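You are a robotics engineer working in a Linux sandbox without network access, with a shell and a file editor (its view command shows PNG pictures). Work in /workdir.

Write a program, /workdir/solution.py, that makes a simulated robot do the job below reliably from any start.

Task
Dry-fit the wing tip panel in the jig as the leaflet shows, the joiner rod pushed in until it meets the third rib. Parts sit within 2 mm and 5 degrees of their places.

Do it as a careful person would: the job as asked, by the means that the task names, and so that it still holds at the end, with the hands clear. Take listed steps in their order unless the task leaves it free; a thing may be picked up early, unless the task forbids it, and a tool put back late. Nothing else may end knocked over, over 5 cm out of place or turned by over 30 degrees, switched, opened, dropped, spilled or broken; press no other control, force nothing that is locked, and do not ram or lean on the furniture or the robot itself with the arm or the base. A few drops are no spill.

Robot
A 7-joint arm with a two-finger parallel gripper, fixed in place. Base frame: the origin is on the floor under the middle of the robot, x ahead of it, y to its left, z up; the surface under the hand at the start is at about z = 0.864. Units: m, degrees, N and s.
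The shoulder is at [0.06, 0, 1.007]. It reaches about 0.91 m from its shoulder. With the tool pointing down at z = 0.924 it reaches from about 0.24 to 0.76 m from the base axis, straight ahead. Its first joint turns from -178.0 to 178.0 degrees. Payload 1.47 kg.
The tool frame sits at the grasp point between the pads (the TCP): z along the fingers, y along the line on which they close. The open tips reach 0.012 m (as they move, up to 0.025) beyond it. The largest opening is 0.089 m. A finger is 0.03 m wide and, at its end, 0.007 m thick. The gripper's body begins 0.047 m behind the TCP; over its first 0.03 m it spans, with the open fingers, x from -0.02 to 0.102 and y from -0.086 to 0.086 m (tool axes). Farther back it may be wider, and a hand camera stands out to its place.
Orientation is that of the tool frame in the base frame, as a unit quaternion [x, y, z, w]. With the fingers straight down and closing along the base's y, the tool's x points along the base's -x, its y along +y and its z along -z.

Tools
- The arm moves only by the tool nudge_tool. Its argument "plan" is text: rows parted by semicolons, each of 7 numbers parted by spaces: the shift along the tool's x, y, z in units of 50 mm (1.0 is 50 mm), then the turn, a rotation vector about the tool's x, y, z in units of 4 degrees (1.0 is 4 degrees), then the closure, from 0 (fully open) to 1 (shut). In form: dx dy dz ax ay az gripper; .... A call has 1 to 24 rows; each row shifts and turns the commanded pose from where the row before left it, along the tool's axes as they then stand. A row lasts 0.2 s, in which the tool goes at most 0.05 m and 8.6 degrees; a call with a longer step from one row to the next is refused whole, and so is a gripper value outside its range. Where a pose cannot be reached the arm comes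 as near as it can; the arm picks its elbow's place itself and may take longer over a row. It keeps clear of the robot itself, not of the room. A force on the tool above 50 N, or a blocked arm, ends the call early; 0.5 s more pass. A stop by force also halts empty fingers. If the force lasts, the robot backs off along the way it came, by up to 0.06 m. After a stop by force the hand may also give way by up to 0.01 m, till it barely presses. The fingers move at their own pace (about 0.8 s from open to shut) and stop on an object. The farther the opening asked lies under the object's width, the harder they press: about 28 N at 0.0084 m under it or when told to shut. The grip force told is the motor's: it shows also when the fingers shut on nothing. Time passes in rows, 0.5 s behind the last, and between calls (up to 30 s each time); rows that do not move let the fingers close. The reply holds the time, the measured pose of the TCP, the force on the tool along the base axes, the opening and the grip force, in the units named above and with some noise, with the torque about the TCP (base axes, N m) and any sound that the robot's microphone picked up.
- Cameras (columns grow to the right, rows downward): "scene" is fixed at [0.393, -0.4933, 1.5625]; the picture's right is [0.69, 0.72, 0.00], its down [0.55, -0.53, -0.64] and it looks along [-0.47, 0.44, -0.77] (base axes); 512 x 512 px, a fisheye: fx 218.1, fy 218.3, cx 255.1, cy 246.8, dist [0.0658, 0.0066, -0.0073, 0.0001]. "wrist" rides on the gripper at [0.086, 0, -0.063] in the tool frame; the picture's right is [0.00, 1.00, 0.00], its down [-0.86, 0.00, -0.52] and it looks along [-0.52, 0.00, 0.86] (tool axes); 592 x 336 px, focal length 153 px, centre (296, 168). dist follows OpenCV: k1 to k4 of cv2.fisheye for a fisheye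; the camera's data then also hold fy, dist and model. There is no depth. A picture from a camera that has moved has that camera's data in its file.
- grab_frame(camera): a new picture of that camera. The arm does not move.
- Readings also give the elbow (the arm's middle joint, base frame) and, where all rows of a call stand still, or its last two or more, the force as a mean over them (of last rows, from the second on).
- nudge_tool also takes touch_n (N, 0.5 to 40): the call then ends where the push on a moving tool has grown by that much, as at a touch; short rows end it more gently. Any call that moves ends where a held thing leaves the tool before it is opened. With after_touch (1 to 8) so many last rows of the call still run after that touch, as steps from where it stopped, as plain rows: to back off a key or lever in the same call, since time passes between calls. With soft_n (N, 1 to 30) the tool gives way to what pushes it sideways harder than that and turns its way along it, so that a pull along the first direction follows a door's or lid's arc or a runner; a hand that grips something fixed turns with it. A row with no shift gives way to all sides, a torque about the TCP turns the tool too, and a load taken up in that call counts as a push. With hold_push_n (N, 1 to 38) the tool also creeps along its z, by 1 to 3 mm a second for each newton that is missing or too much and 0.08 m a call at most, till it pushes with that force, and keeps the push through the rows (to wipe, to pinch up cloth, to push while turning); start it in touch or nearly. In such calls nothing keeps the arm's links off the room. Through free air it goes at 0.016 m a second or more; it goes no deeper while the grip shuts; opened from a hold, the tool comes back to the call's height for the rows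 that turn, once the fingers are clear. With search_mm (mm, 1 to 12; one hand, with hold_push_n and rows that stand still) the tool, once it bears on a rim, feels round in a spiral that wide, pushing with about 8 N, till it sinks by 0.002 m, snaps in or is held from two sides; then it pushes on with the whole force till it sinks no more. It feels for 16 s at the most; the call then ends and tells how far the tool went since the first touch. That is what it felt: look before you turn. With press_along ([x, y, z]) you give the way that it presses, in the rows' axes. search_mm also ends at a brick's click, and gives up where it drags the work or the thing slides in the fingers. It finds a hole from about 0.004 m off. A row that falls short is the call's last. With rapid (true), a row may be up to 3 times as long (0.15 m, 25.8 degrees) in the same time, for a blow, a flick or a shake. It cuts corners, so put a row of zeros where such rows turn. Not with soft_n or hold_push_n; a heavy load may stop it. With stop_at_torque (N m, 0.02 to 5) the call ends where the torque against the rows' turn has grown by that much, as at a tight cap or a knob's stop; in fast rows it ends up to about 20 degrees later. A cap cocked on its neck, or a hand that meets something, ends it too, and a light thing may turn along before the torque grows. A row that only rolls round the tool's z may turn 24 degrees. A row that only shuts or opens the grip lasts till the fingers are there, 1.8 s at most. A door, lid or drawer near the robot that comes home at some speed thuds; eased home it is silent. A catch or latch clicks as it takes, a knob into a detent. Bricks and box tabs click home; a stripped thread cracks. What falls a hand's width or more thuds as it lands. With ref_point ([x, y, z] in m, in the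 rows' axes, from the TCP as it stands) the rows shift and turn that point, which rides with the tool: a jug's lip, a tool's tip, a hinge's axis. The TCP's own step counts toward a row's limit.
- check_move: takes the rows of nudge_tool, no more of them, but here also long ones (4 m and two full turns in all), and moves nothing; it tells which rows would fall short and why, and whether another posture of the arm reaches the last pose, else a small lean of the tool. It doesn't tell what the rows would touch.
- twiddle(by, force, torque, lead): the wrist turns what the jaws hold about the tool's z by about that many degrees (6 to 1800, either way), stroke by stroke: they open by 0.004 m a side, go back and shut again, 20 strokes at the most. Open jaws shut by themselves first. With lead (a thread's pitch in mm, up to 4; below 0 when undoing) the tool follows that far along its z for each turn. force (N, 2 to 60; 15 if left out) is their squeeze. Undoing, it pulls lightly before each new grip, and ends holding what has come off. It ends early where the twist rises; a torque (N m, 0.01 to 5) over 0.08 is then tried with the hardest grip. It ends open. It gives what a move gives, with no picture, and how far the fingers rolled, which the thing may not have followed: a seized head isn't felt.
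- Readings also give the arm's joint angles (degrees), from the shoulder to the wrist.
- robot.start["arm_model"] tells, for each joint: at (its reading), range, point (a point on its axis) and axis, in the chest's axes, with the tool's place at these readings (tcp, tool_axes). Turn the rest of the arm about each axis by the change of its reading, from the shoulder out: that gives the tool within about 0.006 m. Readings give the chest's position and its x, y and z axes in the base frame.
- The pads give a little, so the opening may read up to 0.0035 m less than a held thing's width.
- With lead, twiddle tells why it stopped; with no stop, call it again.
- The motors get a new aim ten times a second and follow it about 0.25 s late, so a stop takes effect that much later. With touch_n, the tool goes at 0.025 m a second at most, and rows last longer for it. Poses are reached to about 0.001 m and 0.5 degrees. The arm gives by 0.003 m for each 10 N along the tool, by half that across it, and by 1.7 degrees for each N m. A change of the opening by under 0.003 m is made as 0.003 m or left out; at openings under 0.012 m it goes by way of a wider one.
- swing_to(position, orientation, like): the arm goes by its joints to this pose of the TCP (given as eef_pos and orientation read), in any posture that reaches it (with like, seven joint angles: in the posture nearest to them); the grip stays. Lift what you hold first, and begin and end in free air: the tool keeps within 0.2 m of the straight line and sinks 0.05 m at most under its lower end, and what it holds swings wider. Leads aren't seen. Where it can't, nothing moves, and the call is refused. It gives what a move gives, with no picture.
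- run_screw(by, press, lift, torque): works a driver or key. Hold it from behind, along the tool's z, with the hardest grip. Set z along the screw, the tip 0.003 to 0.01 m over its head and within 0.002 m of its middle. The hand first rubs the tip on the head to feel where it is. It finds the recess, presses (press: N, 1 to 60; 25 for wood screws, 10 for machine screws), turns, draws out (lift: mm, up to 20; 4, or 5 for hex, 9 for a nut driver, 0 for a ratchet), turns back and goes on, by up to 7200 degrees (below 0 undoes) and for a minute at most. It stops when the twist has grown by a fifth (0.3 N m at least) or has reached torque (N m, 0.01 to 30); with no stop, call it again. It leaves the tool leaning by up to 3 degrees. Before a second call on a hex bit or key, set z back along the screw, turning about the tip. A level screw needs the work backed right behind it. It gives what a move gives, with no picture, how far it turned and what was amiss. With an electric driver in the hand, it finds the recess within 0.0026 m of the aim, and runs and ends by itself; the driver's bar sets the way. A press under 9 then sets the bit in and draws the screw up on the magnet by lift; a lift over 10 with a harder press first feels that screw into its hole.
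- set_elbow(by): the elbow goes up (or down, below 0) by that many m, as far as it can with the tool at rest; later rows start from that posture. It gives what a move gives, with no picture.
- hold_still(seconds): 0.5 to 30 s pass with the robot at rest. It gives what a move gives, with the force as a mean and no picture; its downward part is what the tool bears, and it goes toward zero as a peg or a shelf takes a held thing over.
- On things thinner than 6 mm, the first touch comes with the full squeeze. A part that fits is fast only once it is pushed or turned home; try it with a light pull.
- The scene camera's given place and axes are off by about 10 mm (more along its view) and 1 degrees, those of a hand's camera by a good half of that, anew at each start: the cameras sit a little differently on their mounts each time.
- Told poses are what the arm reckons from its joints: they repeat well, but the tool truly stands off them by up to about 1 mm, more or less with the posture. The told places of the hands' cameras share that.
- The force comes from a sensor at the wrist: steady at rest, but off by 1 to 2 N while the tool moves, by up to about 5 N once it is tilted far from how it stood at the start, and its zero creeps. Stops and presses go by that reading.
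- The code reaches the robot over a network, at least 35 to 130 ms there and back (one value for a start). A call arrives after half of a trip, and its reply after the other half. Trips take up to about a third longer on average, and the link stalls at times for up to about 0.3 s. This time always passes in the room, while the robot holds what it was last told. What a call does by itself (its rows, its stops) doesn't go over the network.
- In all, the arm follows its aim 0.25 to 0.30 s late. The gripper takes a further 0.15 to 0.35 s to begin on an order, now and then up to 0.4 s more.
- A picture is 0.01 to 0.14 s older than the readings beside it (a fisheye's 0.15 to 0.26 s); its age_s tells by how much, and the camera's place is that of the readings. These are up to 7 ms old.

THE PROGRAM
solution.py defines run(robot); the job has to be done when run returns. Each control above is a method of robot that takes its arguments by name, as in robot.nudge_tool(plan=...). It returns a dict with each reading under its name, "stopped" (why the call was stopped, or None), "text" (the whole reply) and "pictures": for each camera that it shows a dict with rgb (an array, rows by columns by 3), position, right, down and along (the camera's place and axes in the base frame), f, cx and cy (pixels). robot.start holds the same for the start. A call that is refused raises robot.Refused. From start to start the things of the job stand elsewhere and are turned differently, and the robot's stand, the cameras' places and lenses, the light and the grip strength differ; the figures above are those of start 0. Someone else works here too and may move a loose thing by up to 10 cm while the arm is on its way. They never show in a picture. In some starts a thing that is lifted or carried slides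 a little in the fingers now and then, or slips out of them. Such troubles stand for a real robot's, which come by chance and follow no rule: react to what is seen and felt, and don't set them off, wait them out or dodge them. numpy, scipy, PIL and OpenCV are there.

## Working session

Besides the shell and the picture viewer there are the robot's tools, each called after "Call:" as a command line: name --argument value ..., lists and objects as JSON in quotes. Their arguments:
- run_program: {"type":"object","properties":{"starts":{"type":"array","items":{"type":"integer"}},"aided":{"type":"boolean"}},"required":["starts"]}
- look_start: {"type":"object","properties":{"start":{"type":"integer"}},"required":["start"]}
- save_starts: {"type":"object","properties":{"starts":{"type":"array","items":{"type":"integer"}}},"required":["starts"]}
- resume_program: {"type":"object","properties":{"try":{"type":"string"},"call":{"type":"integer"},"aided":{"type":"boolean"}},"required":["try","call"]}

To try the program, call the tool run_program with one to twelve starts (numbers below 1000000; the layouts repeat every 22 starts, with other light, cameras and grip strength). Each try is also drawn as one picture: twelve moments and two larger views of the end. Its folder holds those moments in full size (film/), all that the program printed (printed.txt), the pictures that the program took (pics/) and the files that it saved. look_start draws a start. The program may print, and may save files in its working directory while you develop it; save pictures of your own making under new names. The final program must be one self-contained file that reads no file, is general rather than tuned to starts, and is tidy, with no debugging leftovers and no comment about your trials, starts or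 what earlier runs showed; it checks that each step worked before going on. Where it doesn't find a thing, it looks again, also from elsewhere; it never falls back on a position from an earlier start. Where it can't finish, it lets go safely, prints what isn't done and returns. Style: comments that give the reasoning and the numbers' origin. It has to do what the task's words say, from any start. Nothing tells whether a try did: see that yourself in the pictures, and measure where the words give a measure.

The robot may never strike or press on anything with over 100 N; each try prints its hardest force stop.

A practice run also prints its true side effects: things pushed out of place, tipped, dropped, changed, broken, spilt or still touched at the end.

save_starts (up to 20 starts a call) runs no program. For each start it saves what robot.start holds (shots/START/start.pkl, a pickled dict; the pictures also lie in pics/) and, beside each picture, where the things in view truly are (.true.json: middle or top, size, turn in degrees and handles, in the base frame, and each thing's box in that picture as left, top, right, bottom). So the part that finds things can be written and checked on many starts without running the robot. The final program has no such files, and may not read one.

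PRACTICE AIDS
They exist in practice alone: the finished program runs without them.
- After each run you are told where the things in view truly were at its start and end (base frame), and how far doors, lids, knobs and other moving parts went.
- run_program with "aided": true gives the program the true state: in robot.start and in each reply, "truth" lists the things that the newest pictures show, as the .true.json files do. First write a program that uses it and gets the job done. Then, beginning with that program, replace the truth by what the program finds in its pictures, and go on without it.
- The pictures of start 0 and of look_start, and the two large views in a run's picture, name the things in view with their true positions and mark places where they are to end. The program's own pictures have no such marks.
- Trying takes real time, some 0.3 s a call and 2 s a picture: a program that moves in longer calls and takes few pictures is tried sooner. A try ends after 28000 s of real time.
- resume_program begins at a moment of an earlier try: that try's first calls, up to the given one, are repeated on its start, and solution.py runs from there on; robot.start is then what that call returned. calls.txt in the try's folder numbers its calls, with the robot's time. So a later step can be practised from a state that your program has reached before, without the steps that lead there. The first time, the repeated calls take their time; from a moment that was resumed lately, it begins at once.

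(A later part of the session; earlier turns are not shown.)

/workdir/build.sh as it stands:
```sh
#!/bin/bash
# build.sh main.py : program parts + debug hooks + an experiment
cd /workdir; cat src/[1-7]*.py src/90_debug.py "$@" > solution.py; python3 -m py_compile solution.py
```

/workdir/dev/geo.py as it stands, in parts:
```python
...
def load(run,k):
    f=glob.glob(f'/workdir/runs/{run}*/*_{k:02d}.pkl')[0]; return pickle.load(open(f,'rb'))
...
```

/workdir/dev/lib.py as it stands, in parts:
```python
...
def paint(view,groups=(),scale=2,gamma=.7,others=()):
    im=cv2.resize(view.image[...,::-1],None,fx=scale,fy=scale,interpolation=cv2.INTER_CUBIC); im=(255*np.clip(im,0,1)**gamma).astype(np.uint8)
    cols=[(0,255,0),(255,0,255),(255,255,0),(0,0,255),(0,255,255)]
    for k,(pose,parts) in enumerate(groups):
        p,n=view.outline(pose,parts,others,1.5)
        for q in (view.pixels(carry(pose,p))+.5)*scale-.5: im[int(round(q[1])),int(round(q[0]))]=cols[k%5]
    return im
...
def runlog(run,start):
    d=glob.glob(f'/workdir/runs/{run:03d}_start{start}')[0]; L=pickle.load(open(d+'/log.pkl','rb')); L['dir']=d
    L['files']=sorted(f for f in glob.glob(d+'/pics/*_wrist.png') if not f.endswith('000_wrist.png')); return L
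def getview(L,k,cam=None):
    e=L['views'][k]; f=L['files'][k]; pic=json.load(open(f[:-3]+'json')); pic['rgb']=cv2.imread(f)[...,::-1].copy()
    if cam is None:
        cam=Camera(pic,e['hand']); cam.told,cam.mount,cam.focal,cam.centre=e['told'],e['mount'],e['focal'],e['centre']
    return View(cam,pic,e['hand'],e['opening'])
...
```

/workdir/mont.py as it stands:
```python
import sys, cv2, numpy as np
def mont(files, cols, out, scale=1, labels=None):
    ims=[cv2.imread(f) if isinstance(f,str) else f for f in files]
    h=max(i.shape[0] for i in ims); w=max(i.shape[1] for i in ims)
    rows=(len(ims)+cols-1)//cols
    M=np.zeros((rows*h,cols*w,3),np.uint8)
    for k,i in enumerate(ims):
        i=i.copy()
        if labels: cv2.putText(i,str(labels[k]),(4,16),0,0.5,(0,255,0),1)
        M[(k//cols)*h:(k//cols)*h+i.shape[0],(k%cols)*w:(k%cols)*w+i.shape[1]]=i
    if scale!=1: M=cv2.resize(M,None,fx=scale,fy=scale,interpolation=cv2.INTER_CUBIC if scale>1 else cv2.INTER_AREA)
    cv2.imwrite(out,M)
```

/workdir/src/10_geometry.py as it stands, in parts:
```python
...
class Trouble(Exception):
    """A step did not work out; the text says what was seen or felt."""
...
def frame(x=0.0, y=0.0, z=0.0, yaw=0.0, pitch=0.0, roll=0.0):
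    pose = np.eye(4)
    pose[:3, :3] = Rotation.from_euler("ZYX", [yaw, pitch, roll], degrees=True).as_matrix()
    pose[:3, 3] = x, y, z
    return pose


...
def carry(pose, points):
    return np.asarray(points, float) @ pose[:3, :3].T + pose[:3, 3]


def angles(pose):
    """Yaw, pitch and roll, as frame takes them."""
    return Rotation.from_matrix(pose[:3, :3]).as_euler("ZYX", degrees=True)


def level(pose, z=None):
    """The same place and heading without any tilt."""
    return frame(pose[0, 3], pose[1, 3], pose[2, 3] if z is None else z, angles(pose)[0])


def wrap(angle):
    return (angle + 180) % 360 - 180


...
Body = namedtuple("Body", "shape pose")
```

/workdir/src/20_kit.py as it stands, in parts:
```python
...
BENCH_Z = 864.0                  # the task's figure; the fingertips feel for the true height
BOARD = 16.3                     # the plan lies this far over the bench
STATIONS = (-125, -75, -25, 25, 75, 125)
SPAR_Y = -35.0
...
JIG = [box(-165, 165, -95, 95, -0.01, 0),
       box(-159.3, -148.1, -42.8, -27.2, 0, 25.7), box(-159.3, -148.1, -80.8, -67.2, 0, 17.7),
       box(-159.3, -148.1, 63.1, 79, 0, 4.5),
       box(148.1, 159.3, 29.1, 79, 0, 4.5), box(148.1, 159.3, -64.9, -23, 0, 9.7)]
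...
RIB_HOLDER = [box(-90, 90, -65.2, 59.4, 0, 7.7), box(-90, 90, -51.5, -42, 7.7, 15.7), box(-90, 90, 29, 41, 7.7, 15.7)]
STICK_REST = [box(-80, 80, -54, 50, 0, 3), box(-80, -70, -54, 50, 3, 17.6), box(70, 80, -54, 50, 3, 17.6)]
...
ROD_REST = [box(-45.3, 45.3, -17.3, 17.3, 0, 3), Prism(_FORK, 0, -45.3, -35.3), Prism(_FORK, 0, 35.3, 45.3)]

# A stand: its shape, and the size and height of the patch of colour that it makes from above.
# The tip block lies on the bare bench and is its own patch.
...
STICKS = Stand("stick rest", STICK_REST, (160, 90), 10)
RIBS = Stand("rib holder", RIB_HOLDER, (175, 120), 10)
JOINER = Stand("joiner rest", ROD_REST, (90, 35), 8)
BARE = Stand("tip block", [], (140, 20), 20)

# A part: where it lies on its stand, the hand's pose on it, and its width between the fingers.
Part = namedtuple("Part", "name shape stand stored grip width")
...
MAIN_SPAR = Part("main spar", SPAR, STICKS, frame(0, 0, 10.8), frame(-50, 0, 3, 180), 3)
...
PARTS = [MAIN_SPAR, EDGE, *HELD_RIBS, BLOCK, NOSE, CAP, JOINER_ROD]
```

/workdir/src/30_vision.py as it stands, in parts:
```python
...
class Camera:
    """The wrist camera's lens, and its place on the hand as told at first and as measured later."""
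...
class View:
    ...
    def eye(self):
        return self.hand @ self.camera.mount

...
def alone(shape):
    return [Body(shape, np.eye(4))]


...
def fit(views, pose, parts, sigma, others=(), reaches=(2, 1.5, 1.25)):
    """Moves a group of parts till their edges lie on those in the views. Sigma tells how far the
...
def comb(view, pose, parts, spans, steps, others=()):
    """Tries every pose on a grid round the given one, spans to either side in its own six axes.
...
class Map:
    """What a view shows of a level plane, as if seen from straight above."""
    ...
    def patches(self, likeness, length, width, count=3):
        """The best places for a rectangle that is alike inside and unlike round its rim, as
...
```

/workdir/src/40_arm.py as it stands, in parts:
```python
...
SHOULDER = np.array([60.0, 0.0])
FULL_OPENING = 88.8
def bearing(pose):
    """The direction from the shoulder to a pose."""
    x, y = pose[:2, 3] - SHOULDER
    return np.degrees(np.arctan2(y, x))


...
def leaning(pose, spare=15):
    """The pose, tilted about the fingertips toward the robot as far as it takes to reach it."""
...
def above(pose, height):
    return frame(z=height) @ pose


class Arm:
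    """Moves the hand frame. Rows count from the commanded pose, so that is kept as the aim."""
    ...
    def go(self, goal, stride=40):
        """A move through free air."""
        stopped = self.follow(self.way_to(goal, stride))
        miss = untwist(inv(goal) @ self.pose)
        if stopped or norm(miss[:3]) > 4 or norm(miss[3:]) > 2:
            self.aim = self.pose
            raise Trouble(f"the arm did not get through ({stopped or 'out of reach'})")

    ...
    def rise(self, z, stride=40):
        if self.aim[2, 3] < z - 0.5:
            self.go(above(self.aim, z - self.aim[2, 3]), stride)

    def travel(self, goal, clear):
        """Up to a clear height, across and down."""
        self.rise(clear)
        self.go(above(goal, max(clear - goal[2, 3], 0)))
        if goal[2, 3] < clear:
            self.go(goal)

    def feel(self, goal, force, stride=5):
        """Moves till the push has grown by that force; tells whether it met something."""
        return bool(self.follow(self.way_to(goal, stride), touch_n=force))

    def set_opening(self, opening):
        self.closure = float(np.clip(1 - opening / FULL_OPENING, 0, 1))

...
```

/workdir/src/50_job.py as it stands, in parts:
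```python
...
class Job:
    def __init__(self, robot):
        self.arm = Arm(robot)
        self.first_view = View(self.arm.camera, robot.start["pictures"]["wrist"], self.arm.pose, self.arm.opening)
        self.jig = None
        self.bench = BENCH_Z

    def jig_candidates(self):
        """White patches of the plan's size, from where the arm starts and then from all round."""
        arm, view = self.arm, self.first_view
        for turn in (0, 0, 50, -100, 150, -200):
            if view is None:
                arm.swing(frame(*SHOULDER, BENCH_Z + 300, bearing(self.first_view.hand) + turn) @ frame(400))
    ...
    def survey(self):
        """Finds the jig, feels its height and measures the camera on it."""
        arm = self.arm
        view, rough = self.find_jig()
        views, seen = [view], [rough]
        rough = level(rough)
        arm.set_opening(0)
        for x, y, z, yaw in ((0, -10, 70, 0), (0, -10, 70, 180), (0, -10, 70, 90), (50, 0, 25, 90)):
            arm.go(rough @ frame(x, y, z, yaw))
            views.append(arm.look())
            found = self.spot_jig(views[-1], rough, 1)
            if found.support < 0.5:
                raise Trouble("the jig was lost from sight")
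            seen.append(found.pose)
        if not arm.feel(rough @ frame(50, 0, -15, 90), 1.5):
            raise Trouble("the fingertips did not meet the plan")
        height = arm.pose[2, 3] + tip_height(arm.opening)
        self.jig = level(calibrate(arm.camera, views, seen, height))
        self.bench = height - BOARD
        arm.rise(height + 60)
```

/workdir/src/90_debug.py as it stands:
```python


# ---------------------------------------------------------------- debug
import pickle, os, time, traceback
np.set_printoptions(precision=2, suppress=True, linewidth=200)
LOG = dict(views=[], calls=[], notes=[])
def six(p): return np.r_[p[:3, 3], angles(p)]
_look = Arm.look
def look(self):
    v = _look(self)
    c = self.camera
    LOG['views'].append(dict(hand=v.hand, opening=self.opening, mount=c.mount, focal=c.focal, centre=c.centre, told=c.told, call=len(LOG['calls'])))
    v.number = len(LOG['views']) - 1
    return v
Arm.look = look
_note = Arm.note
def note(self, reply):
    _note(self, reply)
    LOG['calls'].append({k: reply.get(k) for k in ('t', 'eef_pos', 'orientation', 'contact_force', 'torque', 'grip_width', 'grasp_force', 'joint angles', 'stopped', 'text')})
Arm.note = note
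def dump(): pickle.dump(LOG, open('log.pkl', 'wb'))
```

```bash
cd /workdir; cat > /tmp/a.py <<'E'
exec(open('/workdir/dev/lib.py').read())
ims=[]
for s in (0,4,9,17):
    L=runlog(11,s)
    for k in (0,5,6):
        ims.append(paint(getview(L,k),scale=1))
mont(ims,3,'v/a.png')
import json
for n in range(22):
    T={}
    for f in glob.glob(f'shots/{n}/pics/*.true.json'):
        for t in json.load(open(f))['things']: T.setdefault(t['name'],t)
    print(n,list(T.keys()) if n==0 else '',)
    break
E
python3 /tmp/a.py; ls shots/0 shots/0/pics; python3 -c "
import json
for t in json.load(open('/workdir/shots/0/pics/000_scene.true.json'))['things']: print(t)
"; cat runs/011_start0/printed.txt; head -30 runs/011_start0/calls.txt
```

```text
0 ['slotted main spar', 'notched trailing edge', 'bored root rib', 'outer rib', 'slotted tip block', 'leading edge dowel', 'square top spar', 'carbon joiner rod', 'rib holder', 'stick rest', 'wing panel leaflet', 'waxed paper carton']
shots/0:
pics
start.pkl

shots/0/pics:
000_scene.json
000_scene.png
000_scene.true.json
000_wrist.json
000_wrist.png
000_wrist.true.json
{'name': 'slotted main spar', 'centre': [0.282, 0.33, 0.884], 'size': [0.295, 0.003, 0.018], 'yaw': -48.0, 'tilt': 0, 'foot_top_z': [0.875, 0.893], 'box': [357, 212, 375, 262]}
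{'name': 'notched trailing edge', 'centre': [0.307, 0.353, 0.886], 'size': [0.295, 0.026, 0.008], 'yaw': -48.0, 'tilt': 0, 'foot_top_z': [0.882, 0.89], 'box': [362, 213, 383, 261]}
{'name': 'bored root rib', 'centre': [0.566, 0.118, 0.886], 'size': [0.003, 0.15, 0.027], 'yaw': -72.0, 'tilt': 0, 'foot_top_z': [0.872, 0.899], 'box': [383, 293, 419, 315]}
{'name': 'bored root rib', 'centre': [0.54, 0.198, 0.886], 'size': [0.003, 0.15, 0.027], 'yaw': -72.0, 'tilt': 0, 'foot_top_z': [0.872, 0.899], 'box': [386, 277, 419, 296]}
{'name': 'outer rib', 'centre': [0.532, 0.225, 0.886], 'size': [0.003, 0.15, 0.027], 'yaw': -72.0, 'tilt': 0, 'foot_top_z': [0.872, 0.899], 'box': [387, 272, 419, 291]}
{'name': 'outer rib', 'centre': [0.549, 0.172, 0.886], 'size': [0.003, 0.15, 0.027], 'yaw': -72.0, 'tilt': 0, 'foot_top_z': [0.872, 0.899], 'box': [385, 282, 419, 302]}
{'name': 'outer rib', 'centre': [0.558, 0.145, 0.886], 'size': [0.003, 0.15, 0.027], 'yaw': -72.0, 'tilt': 0, 'foot_top_z': [0.872, 0.899], 'box': [384, 287, 419, 309]}
{'name': 'outer rib', 'centre': [0.575, 0.092, 0.886], 'size': [0.003, 0.15, 0.027], 'yaw': -72.0, 'tilt': 0, 'foot_top_z': [0.872, 0.899], 'box': [382, 298, 419, 321]}
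{'name': 'slotted tip block', 'centre': [0.028, 0.746, 0.877], 'size': [0.02, 0.143, 0.027], 'yaw': 132.0, 'tilt': 0, 'foot_top_z': [0.864, 0.891], 'box': [345, 177, 367, 184]}
{'name': 'leading edge dowel', 'centre': [0.246, 0.299, 0.883], 'size': [0.273, 0.006, 0.006], 'yaw': -48.0, 'tilt': 13, 'foot_top_z': [0.879, 0.886], 'box': [350, 214, 364, 258]}
{'name': 'square top spar', 'centre': [0.264, 0.314, 0.883], 'size': [0.273, 0.006, 0.006], 'yaw': -48.0, 'tilt': 0, 'foot_top_z': [0.88, 0.886], 'box': [354, 214, 369, 258]}
{'name': 'carbon joiner rod', 'centre': [0.146, 0.624, 0.884], 'size': [0.13, 0.01, 0.01], 'yaw': -19.0, 'tilt': 13, 'foot_top_z': [0.878, 0.89], 'box': [357, 189, 374, 204]}
{'name': 'rib holder', 'centre': [0.551, 0.158, 0.872], 'size': [0.18, 0.125, 0.016], 'yaw': -72.0, 'tilt': 0, 'foot_top_z': [0.864, 0.88], 'box': [382, 271, 416, 325]}
{'name': 'stick rest', 'centre': [0.28, 0.329, 0.873], 'size': [0.16, 0.104, 0.018], 'yaw': -48.0, 'tilt': 0, 'foot_top_z': [0.864, 0.882], 'box': [350, 223, 379, 251]}
{'name': 'wing panel leaflet', 'centre': [0.617, 0.576, 1.179], 'size': [0.42, 0.136, 0.29], 'yaw': -45.0, 'tilt': 0, 'foot_top_z': [1.034, 1.324], 'box': [422, 142, 522, 264]}
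{'name': 'waxed paper carton', 'centre': [0.686, 0.432, 0.889], 'size': [0.31, 0.05, 0.05], 'yaw': -51.0, 'tilt': 0, 'foot_top_z': [0.864, 0.914], 'box': [423, 241, 463, 306]}
True /workdir/runs/011_start0
jig [409.8  452.48 880.2  -44.65   0.     0.  ] mount [-2.93  5.57 -3.01 -0.29 -0.08 -0.02] 154.3771690067177 [295.56 168.1 ]
1 4.7 s swing_to
2 4.7 s grab_frame
3 9.8 s nudge_tool
4 9.8 s grab_frame
5 15.4 s nudge_tool
6 15.5 s grab_frame
7 18.9 s nudge_tool
8 18.9 s grab_frame
9 20.4 s nudge_tool
10 20.5 s grab_frame
11 22.9 s nudge_tool
12 24.0 s nudge_tool
13 25.7 s nudge_tool
14 25.8 s grab_frame
15 27.6 s nudge_tool
16 27.6 s grab_frame
17 30.7 s nudge_tool
18 30.7 s grab_frame
```

View /workdir/v/a.png

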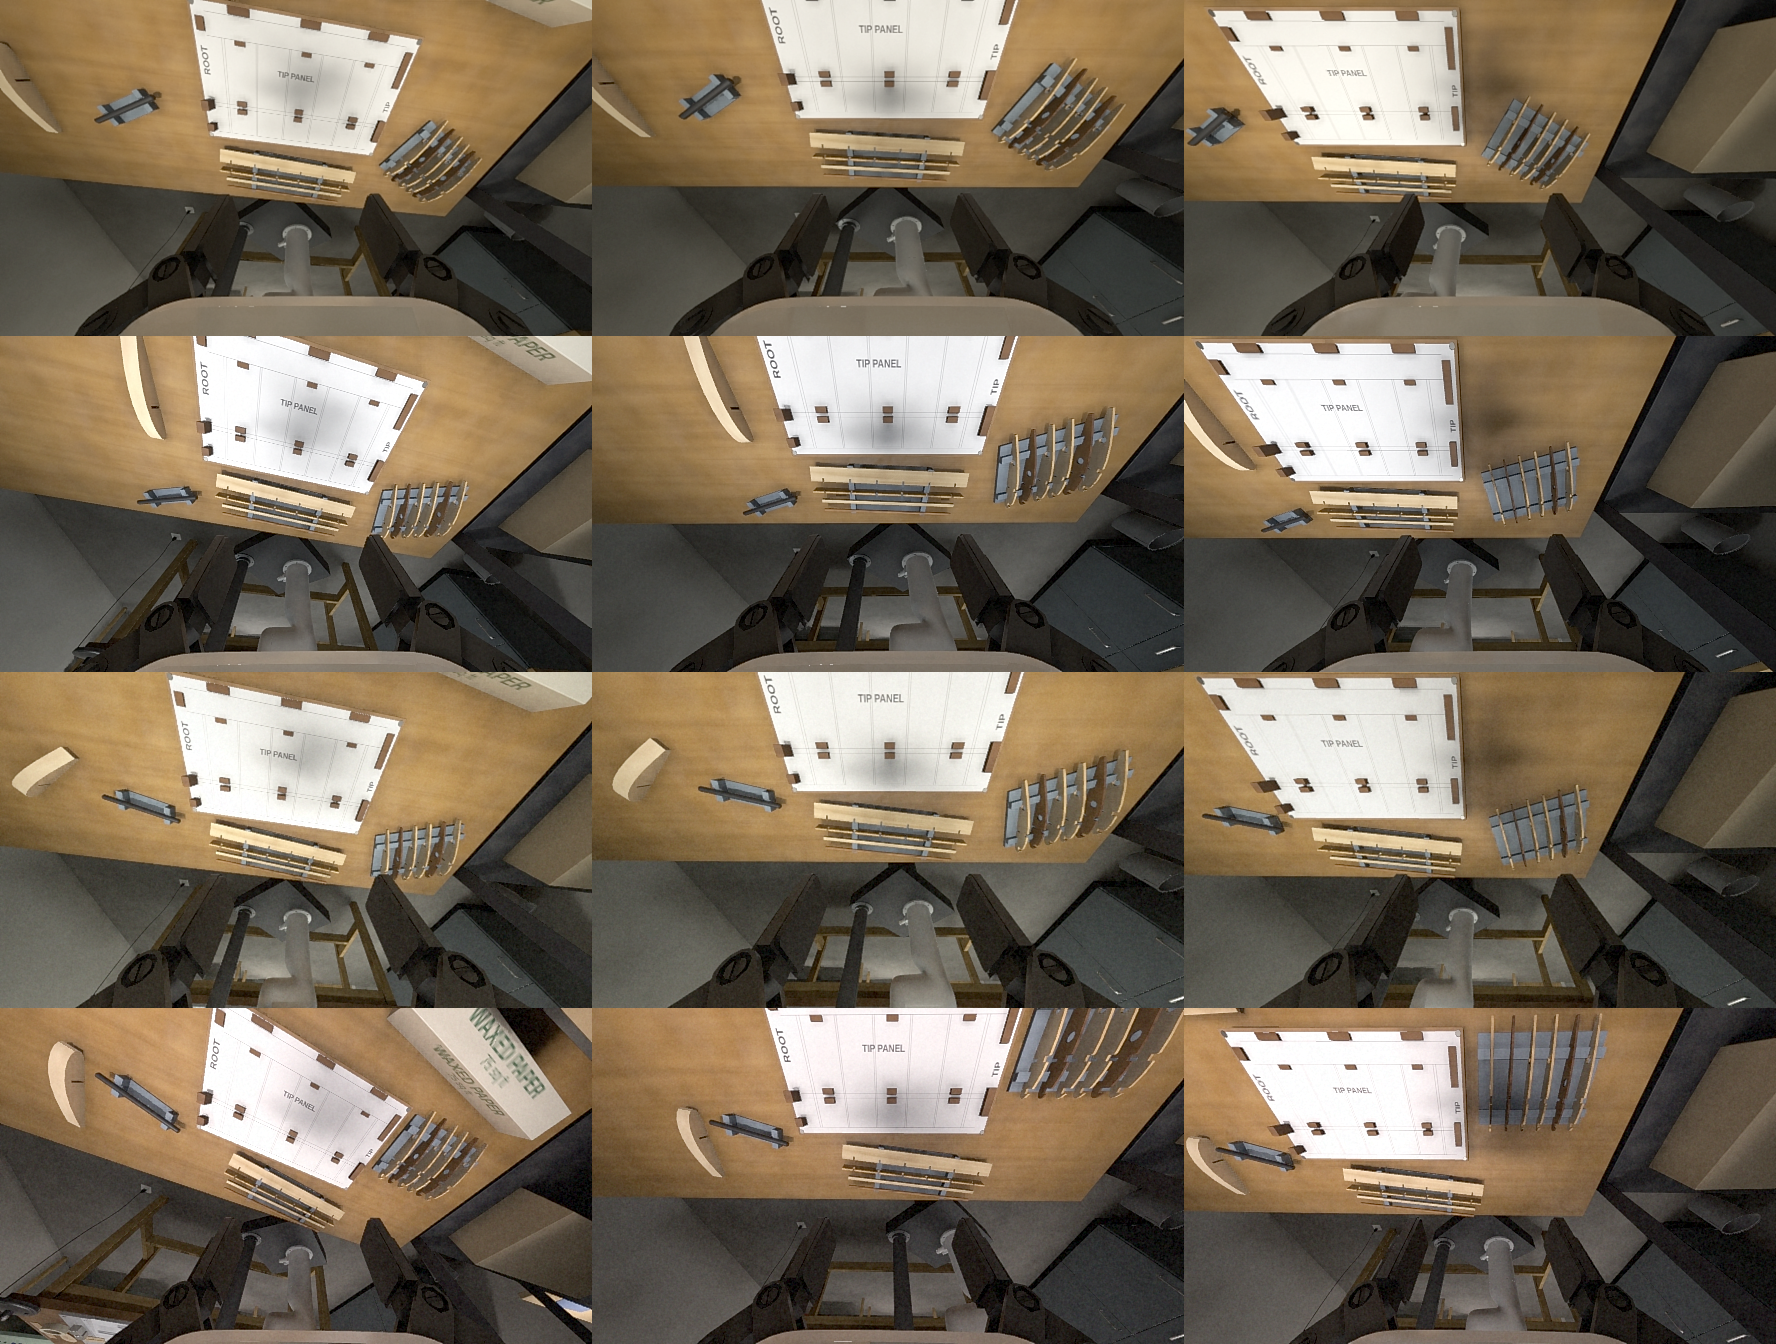

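```bash
cd /workdir; cat >> dev/lib.py <<'E'
def truth(n):
    T={}
    for f in glob.glob(f'/workdir/shots/{n}/pics/*.true.json'):
        for t in json.load(open(f))['things']: T.setdefault(t['name'],t)
    return T
E
cat > /tmp/a.py <<'E'
exec(open('/workdir/dev/lib.py').read())
for s in (0,1,2,4,5,8,9,10,14,17,18,20):
    L=runlog(11,s); J=L['jig']; T=truth(s); o=f'{s:2d} sh {carry(inv(J),[60,0,0])[:2].round()} '
    for n in ('stick rest','rib holder','carbon joiner rod','slotted tip block'):
        t=T[n]; p=inv(J)@frame(*np.array(t['centre'])*1000,t['yaw']); o+=f'| {p[0,3]:5.0f} {p[1,3]:5.0f} {angles(p)[0]:5.0f} r{norm(np.array(t["centre"][:2])*1000-SHOULDER):4.0f}'
    print(o)
print()
for s in range(22):
    T=truth(s); o=f'{s:2d} '
    for n in ('stick rest','rib holder','carbon joiner rod','slotted tip block'):
        if n not in T: o+='| none'; continue
        t=T[n]; p=frame(*np.array(t['centre'])*1000,t['yaw']); o+=f'| r{norm(p[:2,3]-SHOULDER):4.0f} b{bearing(p):4.0f} rel{wrap(t["yaw"]+90-bearing(p)):5.0f}'
    print(o)
E
python3 /tmp/a.py
```

```text
 0 sh [  69. -568.] |    -6  -179    -3 r 396|   307  -110   -27 r 516|  -308   -63    26 r 630|  -478   -60   177 r 747Traceback (most recent call last):
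  File "/tmp/a.py", line 5, in <module>
    t=T[n]; p=inv(J)@frame(*np.array(t['centre'])*1000,t['yaw']); o+=f'| {p[0,3]:5.0f} {p[1,3]:5.0f} {angles(p)[0]:5.0f} r{norm(np.array(t["centre"][:2])*1000-SHOULDER):4.0f}'
      ~^^^
KeyError: 'stick rest'
```

```bash
cd /workdir; cat > /tmp/a.py <<'E'
exec(open('/workdir/dev/lib.py').read())
for s in (0,1,2,4,5,8,9,10,14,17,18,20):
    L=runlog(11,s); J=L['jig']; T=truth(s); o=f'{s:2d} sh {carry(inv(J),[60,0,0])[:2].round()} '
    for n in ('slotted main spar','rib holder','carbon joiner rod','slotted tip block'):
        if n not in T: o+='| none'; continue
        t=T[n]; p=inv(J)@frame(*np.array(t['centre'])*1000,t['yaw']); o+=f'| {p[0,3]:5.0f} {p[1,3]:5.0f} {angles(p)[0]:5.0f} r{norm(np.array(t["centre"][:2])*1000-SHOULDER):4.0f}'
    print(o)
print()
for s in range(22):
    T=truth(s); o=f'{s:2d} '
    for n in ('slotted main spar','rib holder','carbon joiner rod','slotted tip block'):
        if n not in T: o+='| none'; continue
        t=T[n]; p=frame(*np.array(t['centre'])*1000,t['yaw']); o+=f'| r{norm(p[:2,3]-SHOULDER):4.0f} b{bearing(p):4.0f} rel{wrap(t["yaw"]+90-bearing(p)):5.0f}'
    print(o)
E
python3 /tmp/a.py
```

```text
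 0 sh [  69. -568.] |    -5  -177    -3 r 398|   307  -110   -27 r 516|  -308   -63    26 r 630|  -478   -60   177 r 747
 1 sh [ 121. -618.] |    35  -179    -3 r 447| none|  -263  -219     7 r 554|  -400   -21    80 r 793
 2 sh [ 172. -518.] |    29  -180    -3 r 367|   294   -27     9 r 506|  -217  -188   -14 r 510|  -329     5  -146 r 724
 4 sh [ 121. -568.] |     3  -169    -3 r 416| none|  -248  -199    18 r 522|  -248    -4     2 r 674
 5 sh [ 173. -518.] |   -33  -183     7 r 394|   316  -140   -20 r 405|  -304  -198    16 r 575|  -322   -10  -115 r 710
 8 sh [ 269. -569.] |   -14  -180    -5 r 481| none|  -261  -200    13 r 646|  -278   -17   175 r 777
 9 sh [ 120. -618.] |     7  -178    -7 r 454|   317  -131    18 r 525|  -259  -105   -14 r 638|  -419   -66   -54 r 771
10 sh [ 216. -619.] |   -33  -179   -10 r 506|   333   -64   -36 r 567|  -287  -197   -14 r 657|  -278   -29   -57 r 770
14 sh [ 117. -618.] |   -27  -167    -0 r 474|   313   -60    29 r 592|  -310  -152   -15 r 632|  -297   -60   -58 r 696
17 sh [ 267. -570.] |    47  -182    -8 r 446|   281    32     0 r 602|  -257   -93   -19 r 708|  -374  -121   169 r 782
18 sh [ 231. -599.] |    51  -184    -5 r 453| none|  -343  -134    -7 r 739|  -348  -189    95 r 709
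20 sh [ 166. -619.] |    55  -184     7 r 449| none|  -221  -220    -9 r 556|  -300    -9    36 r 768

 0 | r 398 b  56 rel  -14| r 516 b  18 rel    0| r 630 b  82 rel  -11| r 747 b  92 rel  130
 1 | r 447 b  56 rel  -14| none| r 554 b  89 rel  -37| r 793 b  86 rel   39
 2 | r 367 b  68 rel  -26| r 506 b  31 rel   23| r 510 b  95 rel  -64| r 724 b  89 rel  170
 3 | r 421 b  82 rel  -39| r 440 b  30 rel   33| r 633 b 104 rel  -72| r 669 b  92 rel -145
 4 | r 416 b  62 rel  -20| none| r 522 b  90 rel  -27| r 674 b  78 rel  -31
 5 | r 394 b  76 rel  -24| r 405 b  24 rel    1| r 575 b 101 rel  -40| r 710 b  89 rel -159
 6 | r 462 b  78 rel  -26| r 436 b  43 rel   -1| r 646 b 101 rel  -49| r 758 b  92 rel    4
 7 | r 401 b  80 rel  -34| none| r 600 b 102 rel  -35| r 731 b  91 rel  115
 8 | r 481 b  81 rel  -41| none| r 646 b 101 rel  -43| r 777 b  90 rel  130
 9 | r 454 b  60 rel  -22| r 525 b  23 rel   40| r 638 b  82 rel  -51| r 771 b  90 rel  -99
10 | r 506 b  75 rel  -39| r 567 b  34 rel  -24| r 657 b  96 rel  -64| r 770 b  86 rel  -97
11 | r 391 b  59 rel  -15| r 533 b  25 rel   -3| r 576 b  88 rel  -77| r 723 b  96 rel  -53
12 | r 445 b  58 rel  -17| none| r 589 b  87 rel   -9| r 731 b  79 rel  174
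13 | r 427 b  69 rel  -18| none| r 623 b  94 rel  -58| r 765 b  87 rel   38
14 | r 474 b  63 rel  -18| r 592 b  26 rel   48| r 632 b  88 rel  -58| r 696 b  82 rel  -95
15 | r 417 b  65 rel  -19| r 465 b  21 rel    8| r 619 b  92 rel  -22| r 719 b  81 rel -114
16 | r 430 b  69 rel  -26| none| r 551 b  94 rel  -47| r 707 b  92 rel   88
17 | r 446 b  75 rel  -37| r 602 b  44 rel    2| r 708 b  93 rel  -66| r 782 b 101 rel  114
18 | r 453 b  23 rel  -28| none| r 739 b  51 rel  -58| r 709 b  55 rel   40
19 | r 411 b  68 rel  -22| r 549 b  30 rel   -4| r 564 b  90 rel  -54| r 756 b  90 rel  109
20 | r 449 b  60 rel   -7| none| r 556 b  90 rel  -53| r 768 b  83 rel   -1
21 | r 407 b  57 rel  -12| none| r 610 b  89 rel  -32| r 653 b  79 rel -168
```

```bash
cd /workdir; cat > /tmp/a.py <<'E'
exec(open('/workdir/dev/lib.py').read())
def group(stand): return [b for b in alone(stand.shape)+[Body(p.shape,p.stored) for p in PARTS if p.stand is stand] if b.shape]
def inside(points,pose,size,margin=0): return np.all(np.abs(carry(inv(pose),points)[...,:2])<np.array(size)/2+margin,axis=-1)
def spot(view,stand,J,white,taken):
    bench=J[2,3]-BOARD
    plane=Map(view,[*J[:2,3],bench+stand.height],600)
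    like=(stand_blue if stand.shape else balsa_pale)(plane.rgb/white)
    for pose,size in taken: like=like*~inside(plane.points,pose,size,8)
    out=[]
    for contrast,rough in plane.patches(like,*stand.patch,count=3):
        if contrast<0.1: continue
        best=None
        for yaw in ((0,180) if stand.shape else (90,270)):
            span=15+0.2*stand.patch[1]*(stand is STICKS)
            p,sc=comb(view,level(rough,bench)@frame(yaw=yaw),group(stand),(18,span,0,0,0,12),2)
            f=fit([view],p,group(stand),(4,4,.3,.1,.1,3),reaches=(3,2,1.5,1.25))
            out.append((f.support,sc,contrast,f.pose))
    return sorted(out,key=lambda o:-o[0]-o[1])
for s in (0,1,2,4,5,8,9,10,14,17,18,20):
    L=runlog(11,s); J=L['jig']; T=truth(s); cam=getview(L,5).camera
    v0=getview(L,0,cam)
    white=np.median(Map(v0,J[:3,3],60).rgb.reshape(-1,3),axis=0)
    for k in (0,5,6):
        v=getview(L,k,cam); taken=[(J,(330,190))]; o=f'{s:2d} v{k}'; t0=time.time()
        for st,n in ((RIBS,'rib holder'),(STICKS,'slotted main spar'),(JOINER,'carbon joiner rod'),(BARE,'slotted tip block')):
            r=spot(v,st,J,white,taken)
            if not r: o+=' | none'+' '*30; continue
            b=r[0]; e='   ?    '
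            if n in T: e=f'{norm(b[3][:2,3]-1000*np.array(T[n]["centre"][:2])):4.0f}{wrap(angles(b[3])[0]-T[n]["yaw"]):5.0f}'
            o+=f' | {b[0]:.2f} {b[1]:.2f} c{b[2]:.2f} {e} n{r[1][0]:.2f}'
            if b[0]>.6: taken.append((b[3],(300,110) if st is STICKS else (185,155) if st is RIBS else (130,40)))
        print(o,f'{time.time()-t0:.1f}')
E
python3 /tmp/a.py
```

```text
 0 v0 | 0.85 0.45 c0.14    4    0 n0.49 | 0.10 0.11 c0.18  292   -8 n0.09 | 0.80 0.48 c0.78    2    0 n0.80 | 0.67 0.44 c0.51  551   88 n0.48 4.8
 0 v5 | 0.88 0.47 c0.18    3    0 n0.46 | 0.82 0.56 c0.24    1   -0 n0.50 | 0.71 0.44 c0.79    2 -180 n0.70 | 0.51 0.46 c0.21  444  -87 n0.45 5.3
 0 v6 | 0.85 0.43 c0.52    2    0 n0.58 | 0.20 0.17 c0.17  312 -172 n0.20 | 0.75 0.45 c0.70    4    0 n0.75 | 0.57 0.44 c0.49  560   88 n0.47 4.2
 1 v0 | 0.88 0.45 c0.29    ?     n0.53 | 0.23 0.19 c0.14  259   -6 n0.21 | 0.82 0.50 c0.58    1 -179 n0.82 | 0.83 0.49 c0.70    3    1 n0.67 4.1
 1 v5 | 0.92 0.49 c0.30    ?     n0.43 | 0.86 0.57 c0.44    1    1 n0.59 | 0.82 0.50 c0.52    2 -179 n0.82 | 0.75 0.54 c0.28   37   -5 n0.65 5.6
 1 v6 | 0.88 0.46 c0.82    ?     n0.56 | 0.25 0.20 c0.12  272 -175 n0.21 | 0.77 0.47 c0.49    2 -180 n0.77 | 0.72 0.58 c0.32  456    8 n0.66 3.9
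 2 v0 | 0.87 0.42 c0.26    2   -0 n0.55 | 0.31 0.22 c0.14  217  179 n0.25 | 0.90 0.50 c0.58    1 -180 n0.90 | 0.66 0.42 c0.54  454   51 n0.52 4.8
 2 v5 | 0.92 0.50 c0.31    2    0 n0.47 | 0.85 0.57 c0.39    1   -0 n0.60 | 0.84 0.50 c0.55    1 -180 n0.84 | 0.97 0.66 c0.80    3    0 n0.62 5.3
 2 v6 | 0.88 0.41 c0.82    2    0 n0.59 | 0.30 0.22 c0.15  199  167 n0.23 | 0.78 0.50 c0.62    1 -179 n0.78 | 0.64 0.44 c0.54  465   51 n0.61 5.0
 4 v0 | 0.88 0.45 c0.31    ?     n0.62 | 0.23 0.21 c0.13  217   -7 n0.25 | 0.81 0.48 c0.52    2    0 n0.81 | 0.97 0.67 c0.57    2    1 n0.55 4.1
 4 v5 | 0.90 0.48 c0.36    ?     n0.51 | 0.85 0.58 c0.46    1    1 n0.58 | 0.84 0.46 c0.68    1 -180 n0.84 | 0.99 0.52 c0.58    2    1 n0.60 5.7
 4 v6 | 0.82 0.41 c0.82    ?     n0.68 | 0.29 0.23 c0.15  214 -163 n0.28 | 0.78 0.49 c0.64    2 -179 n0.78 | 0.61 0.44 c0.54  349   86 n0.58 4.0
 5 v0 | 0.80 0.36 c0.24    3   -1 n0.47 | 0.19 0.21 c0.14  249  176 n0.18 | 0.70 0.43 c0.58    5 -180 n0.70 | 0.64 0.45 c0.72   13    0 n0.51 3.6
 5 v5 | 0.85 0.43 c0.17    3   -1 n0.39 | 0.81 0.54 c0.16    0   -0 n0.49 | 0.73 0.42 c0.69    3    1 n0.73 | 0.84 0.56 c0.88    4    0 n0.66 4.5
 5 v6 | 0.75 0.35 c0.49    2   -1 n0.52 | 0.23 0.23 c0.14  230   -0 n0.21 | 0.64 0.43 c0.62    7 -180 n0.64 | 0.57 0.43 c0.53  380 -149 n0.49 3.5
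 8 v0 | 0.88 0.42 c0.15    ?     n0.48 | 0.21 0.19 c0.13  220 -148 n0.21 | 0.82 0.50 c0.53    2 -180 n0.82 | 0.98 0.36 c0.51    6    0 n0.38 3.9
 8 v5 | 0.90 0.43 c0.23    ?     n0.42 | 0.87 0.56 c0.24    1    0 n0.53 | 0.80 0.43 c0.59    1    1 n0.80 | 0.95 0.59 c0.64    5    0 n0.45 4.8
 8 v6 | 0.78 0.40 c0.70    ?     n0.63 | 0.26 0.22 c0.13  239 -174 n0.19 | 0.70 0.44 c0.53    2 -179 n0.70 | 0.98 0.33 c0.44    6   -0 n0.60 3.6
 9 v0 | 0.88 0.44 c0.38    3    0 n0.59 | 0.22 0.17 c0.14  248  170 n0.22 | 0.77 0.50 c0.53    2 -179 n0.77 | 0.93 0.50 c0.73    4   -0 n0.56 4.0
 9 v5 | 0.90 0.43 c0.33    4    0 n0.45 | 0.85 0.54 c0.28    1    0 n0.49 | 0.74 0.47 c0.53    2 -179 n0.74 | 0.87 0.52 c0.68    4   -0 n0.49 5.4
 9 v6 | 0.81 0.40 c0.77    2    0 n0.65 | 0.27 0.23 c0.13  236  177 n0.27 | 0.82 0.50 c0.50    2 -179 n0.82 | 0.69 0.55 c0.34  440  -43 n0.63 4.5
10 v0 | 0.32 0.19 c0.13   33   90 n0.30 | 0.25 0.25 c0.18  381   52 n0.23 | 0.71 0.48 c0.67    7 -179 n0.71 | 0.82 0.57 c0.83    6    0 n0.65 5.0
10 v5 | 0.86 0.47 c0.22    4    1 n0.45 | 0.82 0.53 c0.14    2    0 n0.49 | 0.76 0.45 c0.59    5 -179 n0.75 | 0.80 0.51 c0.75    5    0 n0.47 4.7
10 v6 | 0.81 0.40 c0.62    3    0 n0.48 | 0.24 0.25 c0.16  214 -168 n0.22 | 0.77 0.46 c0.65    7 -179 n0.76 | 0.78 0.47 c0.64    8    0 n0.49 4.7
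14 v0 | 0.82 0.38 c0.42    5    0 n0.41 | 0.16 0.15 c0.16  247  161 n0.16 | 0.72 0.47 c0.65    4 -179 n0.72 | 0.74 0.59 c0.84    5    1 n0.65 4.0
14 v5 | 0.86 0.39 c0.39    5    0 n0.40 | 0.79 0.52 c0.22    2    1 n0.52 | 0.71 0.45 c0.57    4    1 n0.71 | 0.81 0.48 c0.78    4    1 n0.44 5.9
14 v6 | 0.75 0.35 c0.80    3    0 n0.56 | 0.19 0.16 c0.17  259    6 n0.19 | 0.77 0.46 c0.65    5    1 n0.77 | 0.78 0.46 c0.67    6    1 n0.55 4.7
17 v0 | 0.86 0.47 c0.22    4    0 n0.56 | 0.24 0.15 c0.15  298 -175 n0.20 | 0.82 0.53 c0.56    4 -179 n0.82 | 0.50 0.42 c0.50  513  -87 n0.47 4.7
17 v5 | 0.91 0.45 c0.16    5    0 n0.49 | 0.84 0.54 c0.27    1    0 n0.53 | 0.73 0.50 c0.51    3 -179 n0.73 | 0.89 0.55 c0.48    8    0 n0.48 5.4
17 v6 | 0.89 0.43 c0.77    3    0 n0.61 | 0.29 0.20 c0.15  278 -175 n0.27 | 0.83 0.50 c0.60    5    1 n0.83 | 0.59 0.45 c0.51  359  -86 n0.56 4.9
18 v0 | 0.87 0.45 c0.24    ?     n0.49 | 0.19 0.15 c0.16  366 -160 n0.17 | 0.79 0.53 c0.59    1    1 n0.79 | 0.98 0.64 c0.72    3   -0 n0.60 5.3
18 v5 | 0.92 0.48 c0.23    ?     n0.39 | 0.87 0.61 c0.30    1   -0 n0.54 | 0.77 0.49 c0.55    0 -180 n0.77 | 0.96 0.61 c0.77    4   -0 n0.64 6.1
18 v6 | 0.90 0.44 c0.81    ?     n0.57 | 0.23 0.14 c0.15  404 -160 n0.21 | 0.80 0.46 c0.55    2  180 n0.80 | 0.74 0.60 c0.78    7    2 n0.66 4.2
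20 v0 | 0.83 0.39 c0.34    ?     n0.49 | 0.26 0.21 c0.14  231    4 n0.24 | 0.76 0.46 c0.59    5    0 n0.76 | 0.99 0.54 c0.66    2    1 n0.57 4.0
20 v5 | 0.85 0.42 c0.33    ?     n0.35 | 0.20 0.18 c0.13  244  166 n0.18 | 0.77 0.46 c0.52    4 -180 n0.77 | 0.98 0.66 c0.70    2    1 n0.52 4.4
20 v6 | 0.76 0.36 c0.75    ?     n0.50 | 0.21 0.21 c0.14  239  178 n0.22 | 0.74 0.44 c0.57    5 -179 n0.74 | 0.70 0.38 c0.41    9    5 n0.50 4.2
```

```bash
cd /workdir; python3 - <<'E'
s=open('src/50_job.py').read()
s=s.replace('''        self.bench = BENCH_Z

''','''        self.bench = BENCH_Z
        self.white = None                # the plan's colour in this camera
        self.stands = {}                 # the stands' poses as last seen, by name
        self.waiting = list(PARTS)       # parts that are still on their stands
        self.fitted = []                 # bodies in the jig's frame

''',1)
s=s.replace('''        self.bench = height - BOARD
''','''        self.bench = height - BOARD
        self.white = np.median(Map(views[0], self.jig[:3, 3], 60).rgb, axis=(0, 1))
''',1)
s+='''
    # ------------------------------------------------------------ finding the parts

    def load(self, stand):
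        """A stand with the parts that are still on it."""
        bodies = [Body(part.shape, part.stored) for part in self.waiting if part.stand is stand]
        return bodies + (alone(stand.shape) if stand.shape else [])

    def spot(self, view, stand):
        """The poses at which a view seems to show that stand, the best first."""
        plane = Map(view, [*view.eye[:2, 3], self.bench + stand.height], 350)
        likeness = (stand_blue if stand.shape else balsa_pale)(plane.rgb / self.white)
        known = [(self.jig, (330, 190))] + [(self.stands[other.name], other.extent) for other in STANDS
                                            if other is not stand and other.name in self.stands]
        for pose, extent in known:
            likeness *= np.any(np.abs(carry(inv(pose), plane.points)[..., :2]) > np.divide(extent, 2), axis=-1)
        found = []
        for contrast, patch in plane.patches(likeness, *stand.patch):
            for yaw in stand.yaws if contrast > 0.12 else ():
                rough = level(patch, self.bench) @ frame(yaw=yaw)
                pose, _ = comb(view, rough, self.load(stand), (18, 30, 0, 0, 0, 12), 2)
                found.append(fit([view], pose, self.load(stand), (4, 4, 0.3, 0.1, 0.1, 3), reaches=(3, 2, 1.5, 1.25)))
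        return [seen.pose for seen in sorted(found, key=lambda seen: -seen.support) if seen.support > 0.68]

    def sightings(self, stand):
        """Where a stand may be: where it was seen last, then whatever shows from places round the jig."""
        arm = self.arm
        spots = [self.jig @ frame(x, y) for x, y in
                 ((0, -190), (270, -90), (-270, -130), (-330, -20), (-150, -220), (150, -220), (250, 40), (-430, -130))]
        if stand.name in self.stands:
            yield self.stands[stand.name]
            spots.insert(0, self.stands.pop(stand.name))
        for spot in spots:
            arm.set_opening(FULL_OPENING)
            arm.travel(leaning(frame(*spot[:2, 3], self.bench + 170, bearing(spot)) @ frame(-50)), self.bench + CLEAR)
            yield from self.spot(arm.look(), stand)[:2]

    def locate(self, part):
        """Brings the hand over a part and gives the part's pose as seen from there."""
        arm, load = self.arm, self.load(part.stand)
        for rough in self.sightings(part.stand):
            arm.set_opening(part.width + 13)
            arm.travel(leaning(above(rough @ part.stored @ part.grip, 45)), self.bench + CLEAR)
            view = arm.look()
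            pose, _ = comb(view, rough, load, (8, 8, 0, 0, 0, 3), 1)
            stand = fit([view], pose, load, (3, 3, 1, 0.2, 0.2, 1))
            print(part.name, 'stand', six(inv(rough) @ stand.pose), stand.support)
            if stand.support > 0.6:
                self.stands[part.stand.name] = level(stand.pose, self.bench)
                others = [Body(body.shape, stand.pose @ body.pose) for body in load if body.pose is not part.stored]
                pose, _ = comb(view, stand.pose @ part.stored, alone(part.shape), (3, 1, 0, 0, 0, 0), 0.5, others)
                seen = fit([view], pose, alone(part.shape), (1, 1, 0.3, 0.3, 0.2, 0.5), others)
                print('   part', six(inv(stand.pose @ part.stored) @ seen.pose), seen.support, seen.spread)
                if seen.support > 0.5:
                    return seen.pose
        raise Trouble(f"the {part.name} is nowhere to be seen")

    def pick(self, part):
        """Takes a part and lifts it clear. Gives its pose in the hand."""
        arm = self.arm
        pose = level(self.locate(part))
        grip = pose @ part.grip
        arm.go(above(grip, 28))
        if arm.feel(grip, 3):
            raise Trouble(f"the fingers met something over the {part.name}")
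        arm.grip(0)
        print('   grip', arm.opening, arm.force, six(inv(grip) @ arm.pose))
        held = inv(arm.pose) @ pose
        self.waiting.remove(part)
        arm.go(above(arm.aim, 25), 8)
        arm.rise(self.bench + CLEAR)
        print('   lifted', arm.opening, arm.force)
        return held
'''
open('src/50_job.py','w').write(s)
s=open('src/20_kit.py').read()
a=s.index('# A stand: its shape'); b=s.index('# A part: where')
s=s[:a]+'''# A stand: its shape, the room that it takes with its parts, the size and height of the patch of colour
# that it makes from above, and how it may be turned against that patch. The tip block lies on the
# bare bench and is its own patch.
Stand = namedtuple("Stand", "name shape extent patch height yaws")
STICKS = Stand("stick rest", STICK_REST, (300, 115), (160, 90), 10, (0, 180))
RIBS = Stand("rib holder", RIB_HOLDER, (185, 155), (175, 120), 10, (0, 180))
JOINER = Stand("joiner rest", ROD_REST, (135, 40), (90, 35), 8, (0,))
BARE = Stand("tip block", [], (25, 155), (140, 20), 20, (90, 270))
STANDS = [STICKS, RIBS, JOINER, BARE]

'''+s[b:]
s=s.replace('''STATIONS =''','''CLEAR = 75.0                     # at this height over the bench a held part passes over the finished panel
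STATIONS =''',1)
open('src/20_kit.py','w').write(s)
E
cat >> src/90_debug.py <<'E'
def keep(job, name):
    st = dict(jig=job.jig, bench=job.bench, white=job.white, stands=job.stands, waiting=[p.name for p in job.waiting],
              fitted=[([p.name for p in PARTS if p.shape is b.shape][0], b.pose) for b in job.fitted], mount=job.arm.camera.mount, told=job.arm.camera.told,
              focal=job.arm.camera.focal, centre=job.arm.camera.centre, aim=job.arm.aim, closure=job.arm.closure, extra=getattr(job, 'extra', None))
    pickle.dump(st, open(f'state_{name}.pkl', 'wb')); print('KEEP', name, 't', job.arm.reply['t'])
def restore(robot, path):
    st = pickle.load(open('/workdir/runs/' + path, 'rb')); job = Job.__new__(Job); arm = job.arm = Arm.__new__(Arm)
    arm.robot = robot; arm.closure = st['closure']; arm.note(robot.start); arm.aim = st['aim']
    c = arm.camera = Camera.__new__(Camera); c.mount, c.told, c.focal, c.centre = st['mount'], st['told'], st['focal'], st['centre']
    job.jig, job.bench, job.white, job.stands, job.extra = st['jig'], st['bench'], st['white'], st['stands'], st['extra']
    job.waiting = [p for p in PARTS if p.name in st['waiting']]
    job.fitted = [Body([p.shape for p in PARTS if p.name == n][0], pose) for n, pose in st['fitted']]
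    return job
E
sed -i 's/self.waiting.remove(part)/self.waiting = [other for other in self.waiting if other is not part]/' src/50_job.py
cat > exp/e2.py <<'E'
def run(robot):
    job = Job(robot); arm = job.arm
    try:
        job.survey(); J = job.jig; LOG['jig'] = J
        part = MAIN_SPAR
        held = job.pick(part); print('held', six(inv(held)))
        goal = J @ frame(0, SPAR_Y, 0)
        arm.travel(above(goal, 30) @ part.grip, job.bench + CLEAR)
        view = arm.look()
        h = inv(part.grip); h[0, 3], h[2, 3] = held[0, 3], held[2, 3]
        jig = fit([view], J, alone(JIG), (1, 1, .5, .15, .15, .3), [Body(part.shape, arm.pose @ h)])
        print('jig', six(inv(J) @ jig.pose), jig.support, jig.spread)
        f = fit([view], view.hand @ h, alone(part.shape), (1, .5, .5, .3, .5, .3))
        print('inhand', six(inv(view.hand @ h) @ f.pose), f.support, f.spread)
        job.extra = dict(held=inv(view.hand) @ f.pose, jig=jig.pose); LOG['held'] = job.extra
        keep(job, 'spar')
    except Exception: traceback.print_exc()
    dump()
E
./build.sh exp/e2.py
```

```text
(no output)
```

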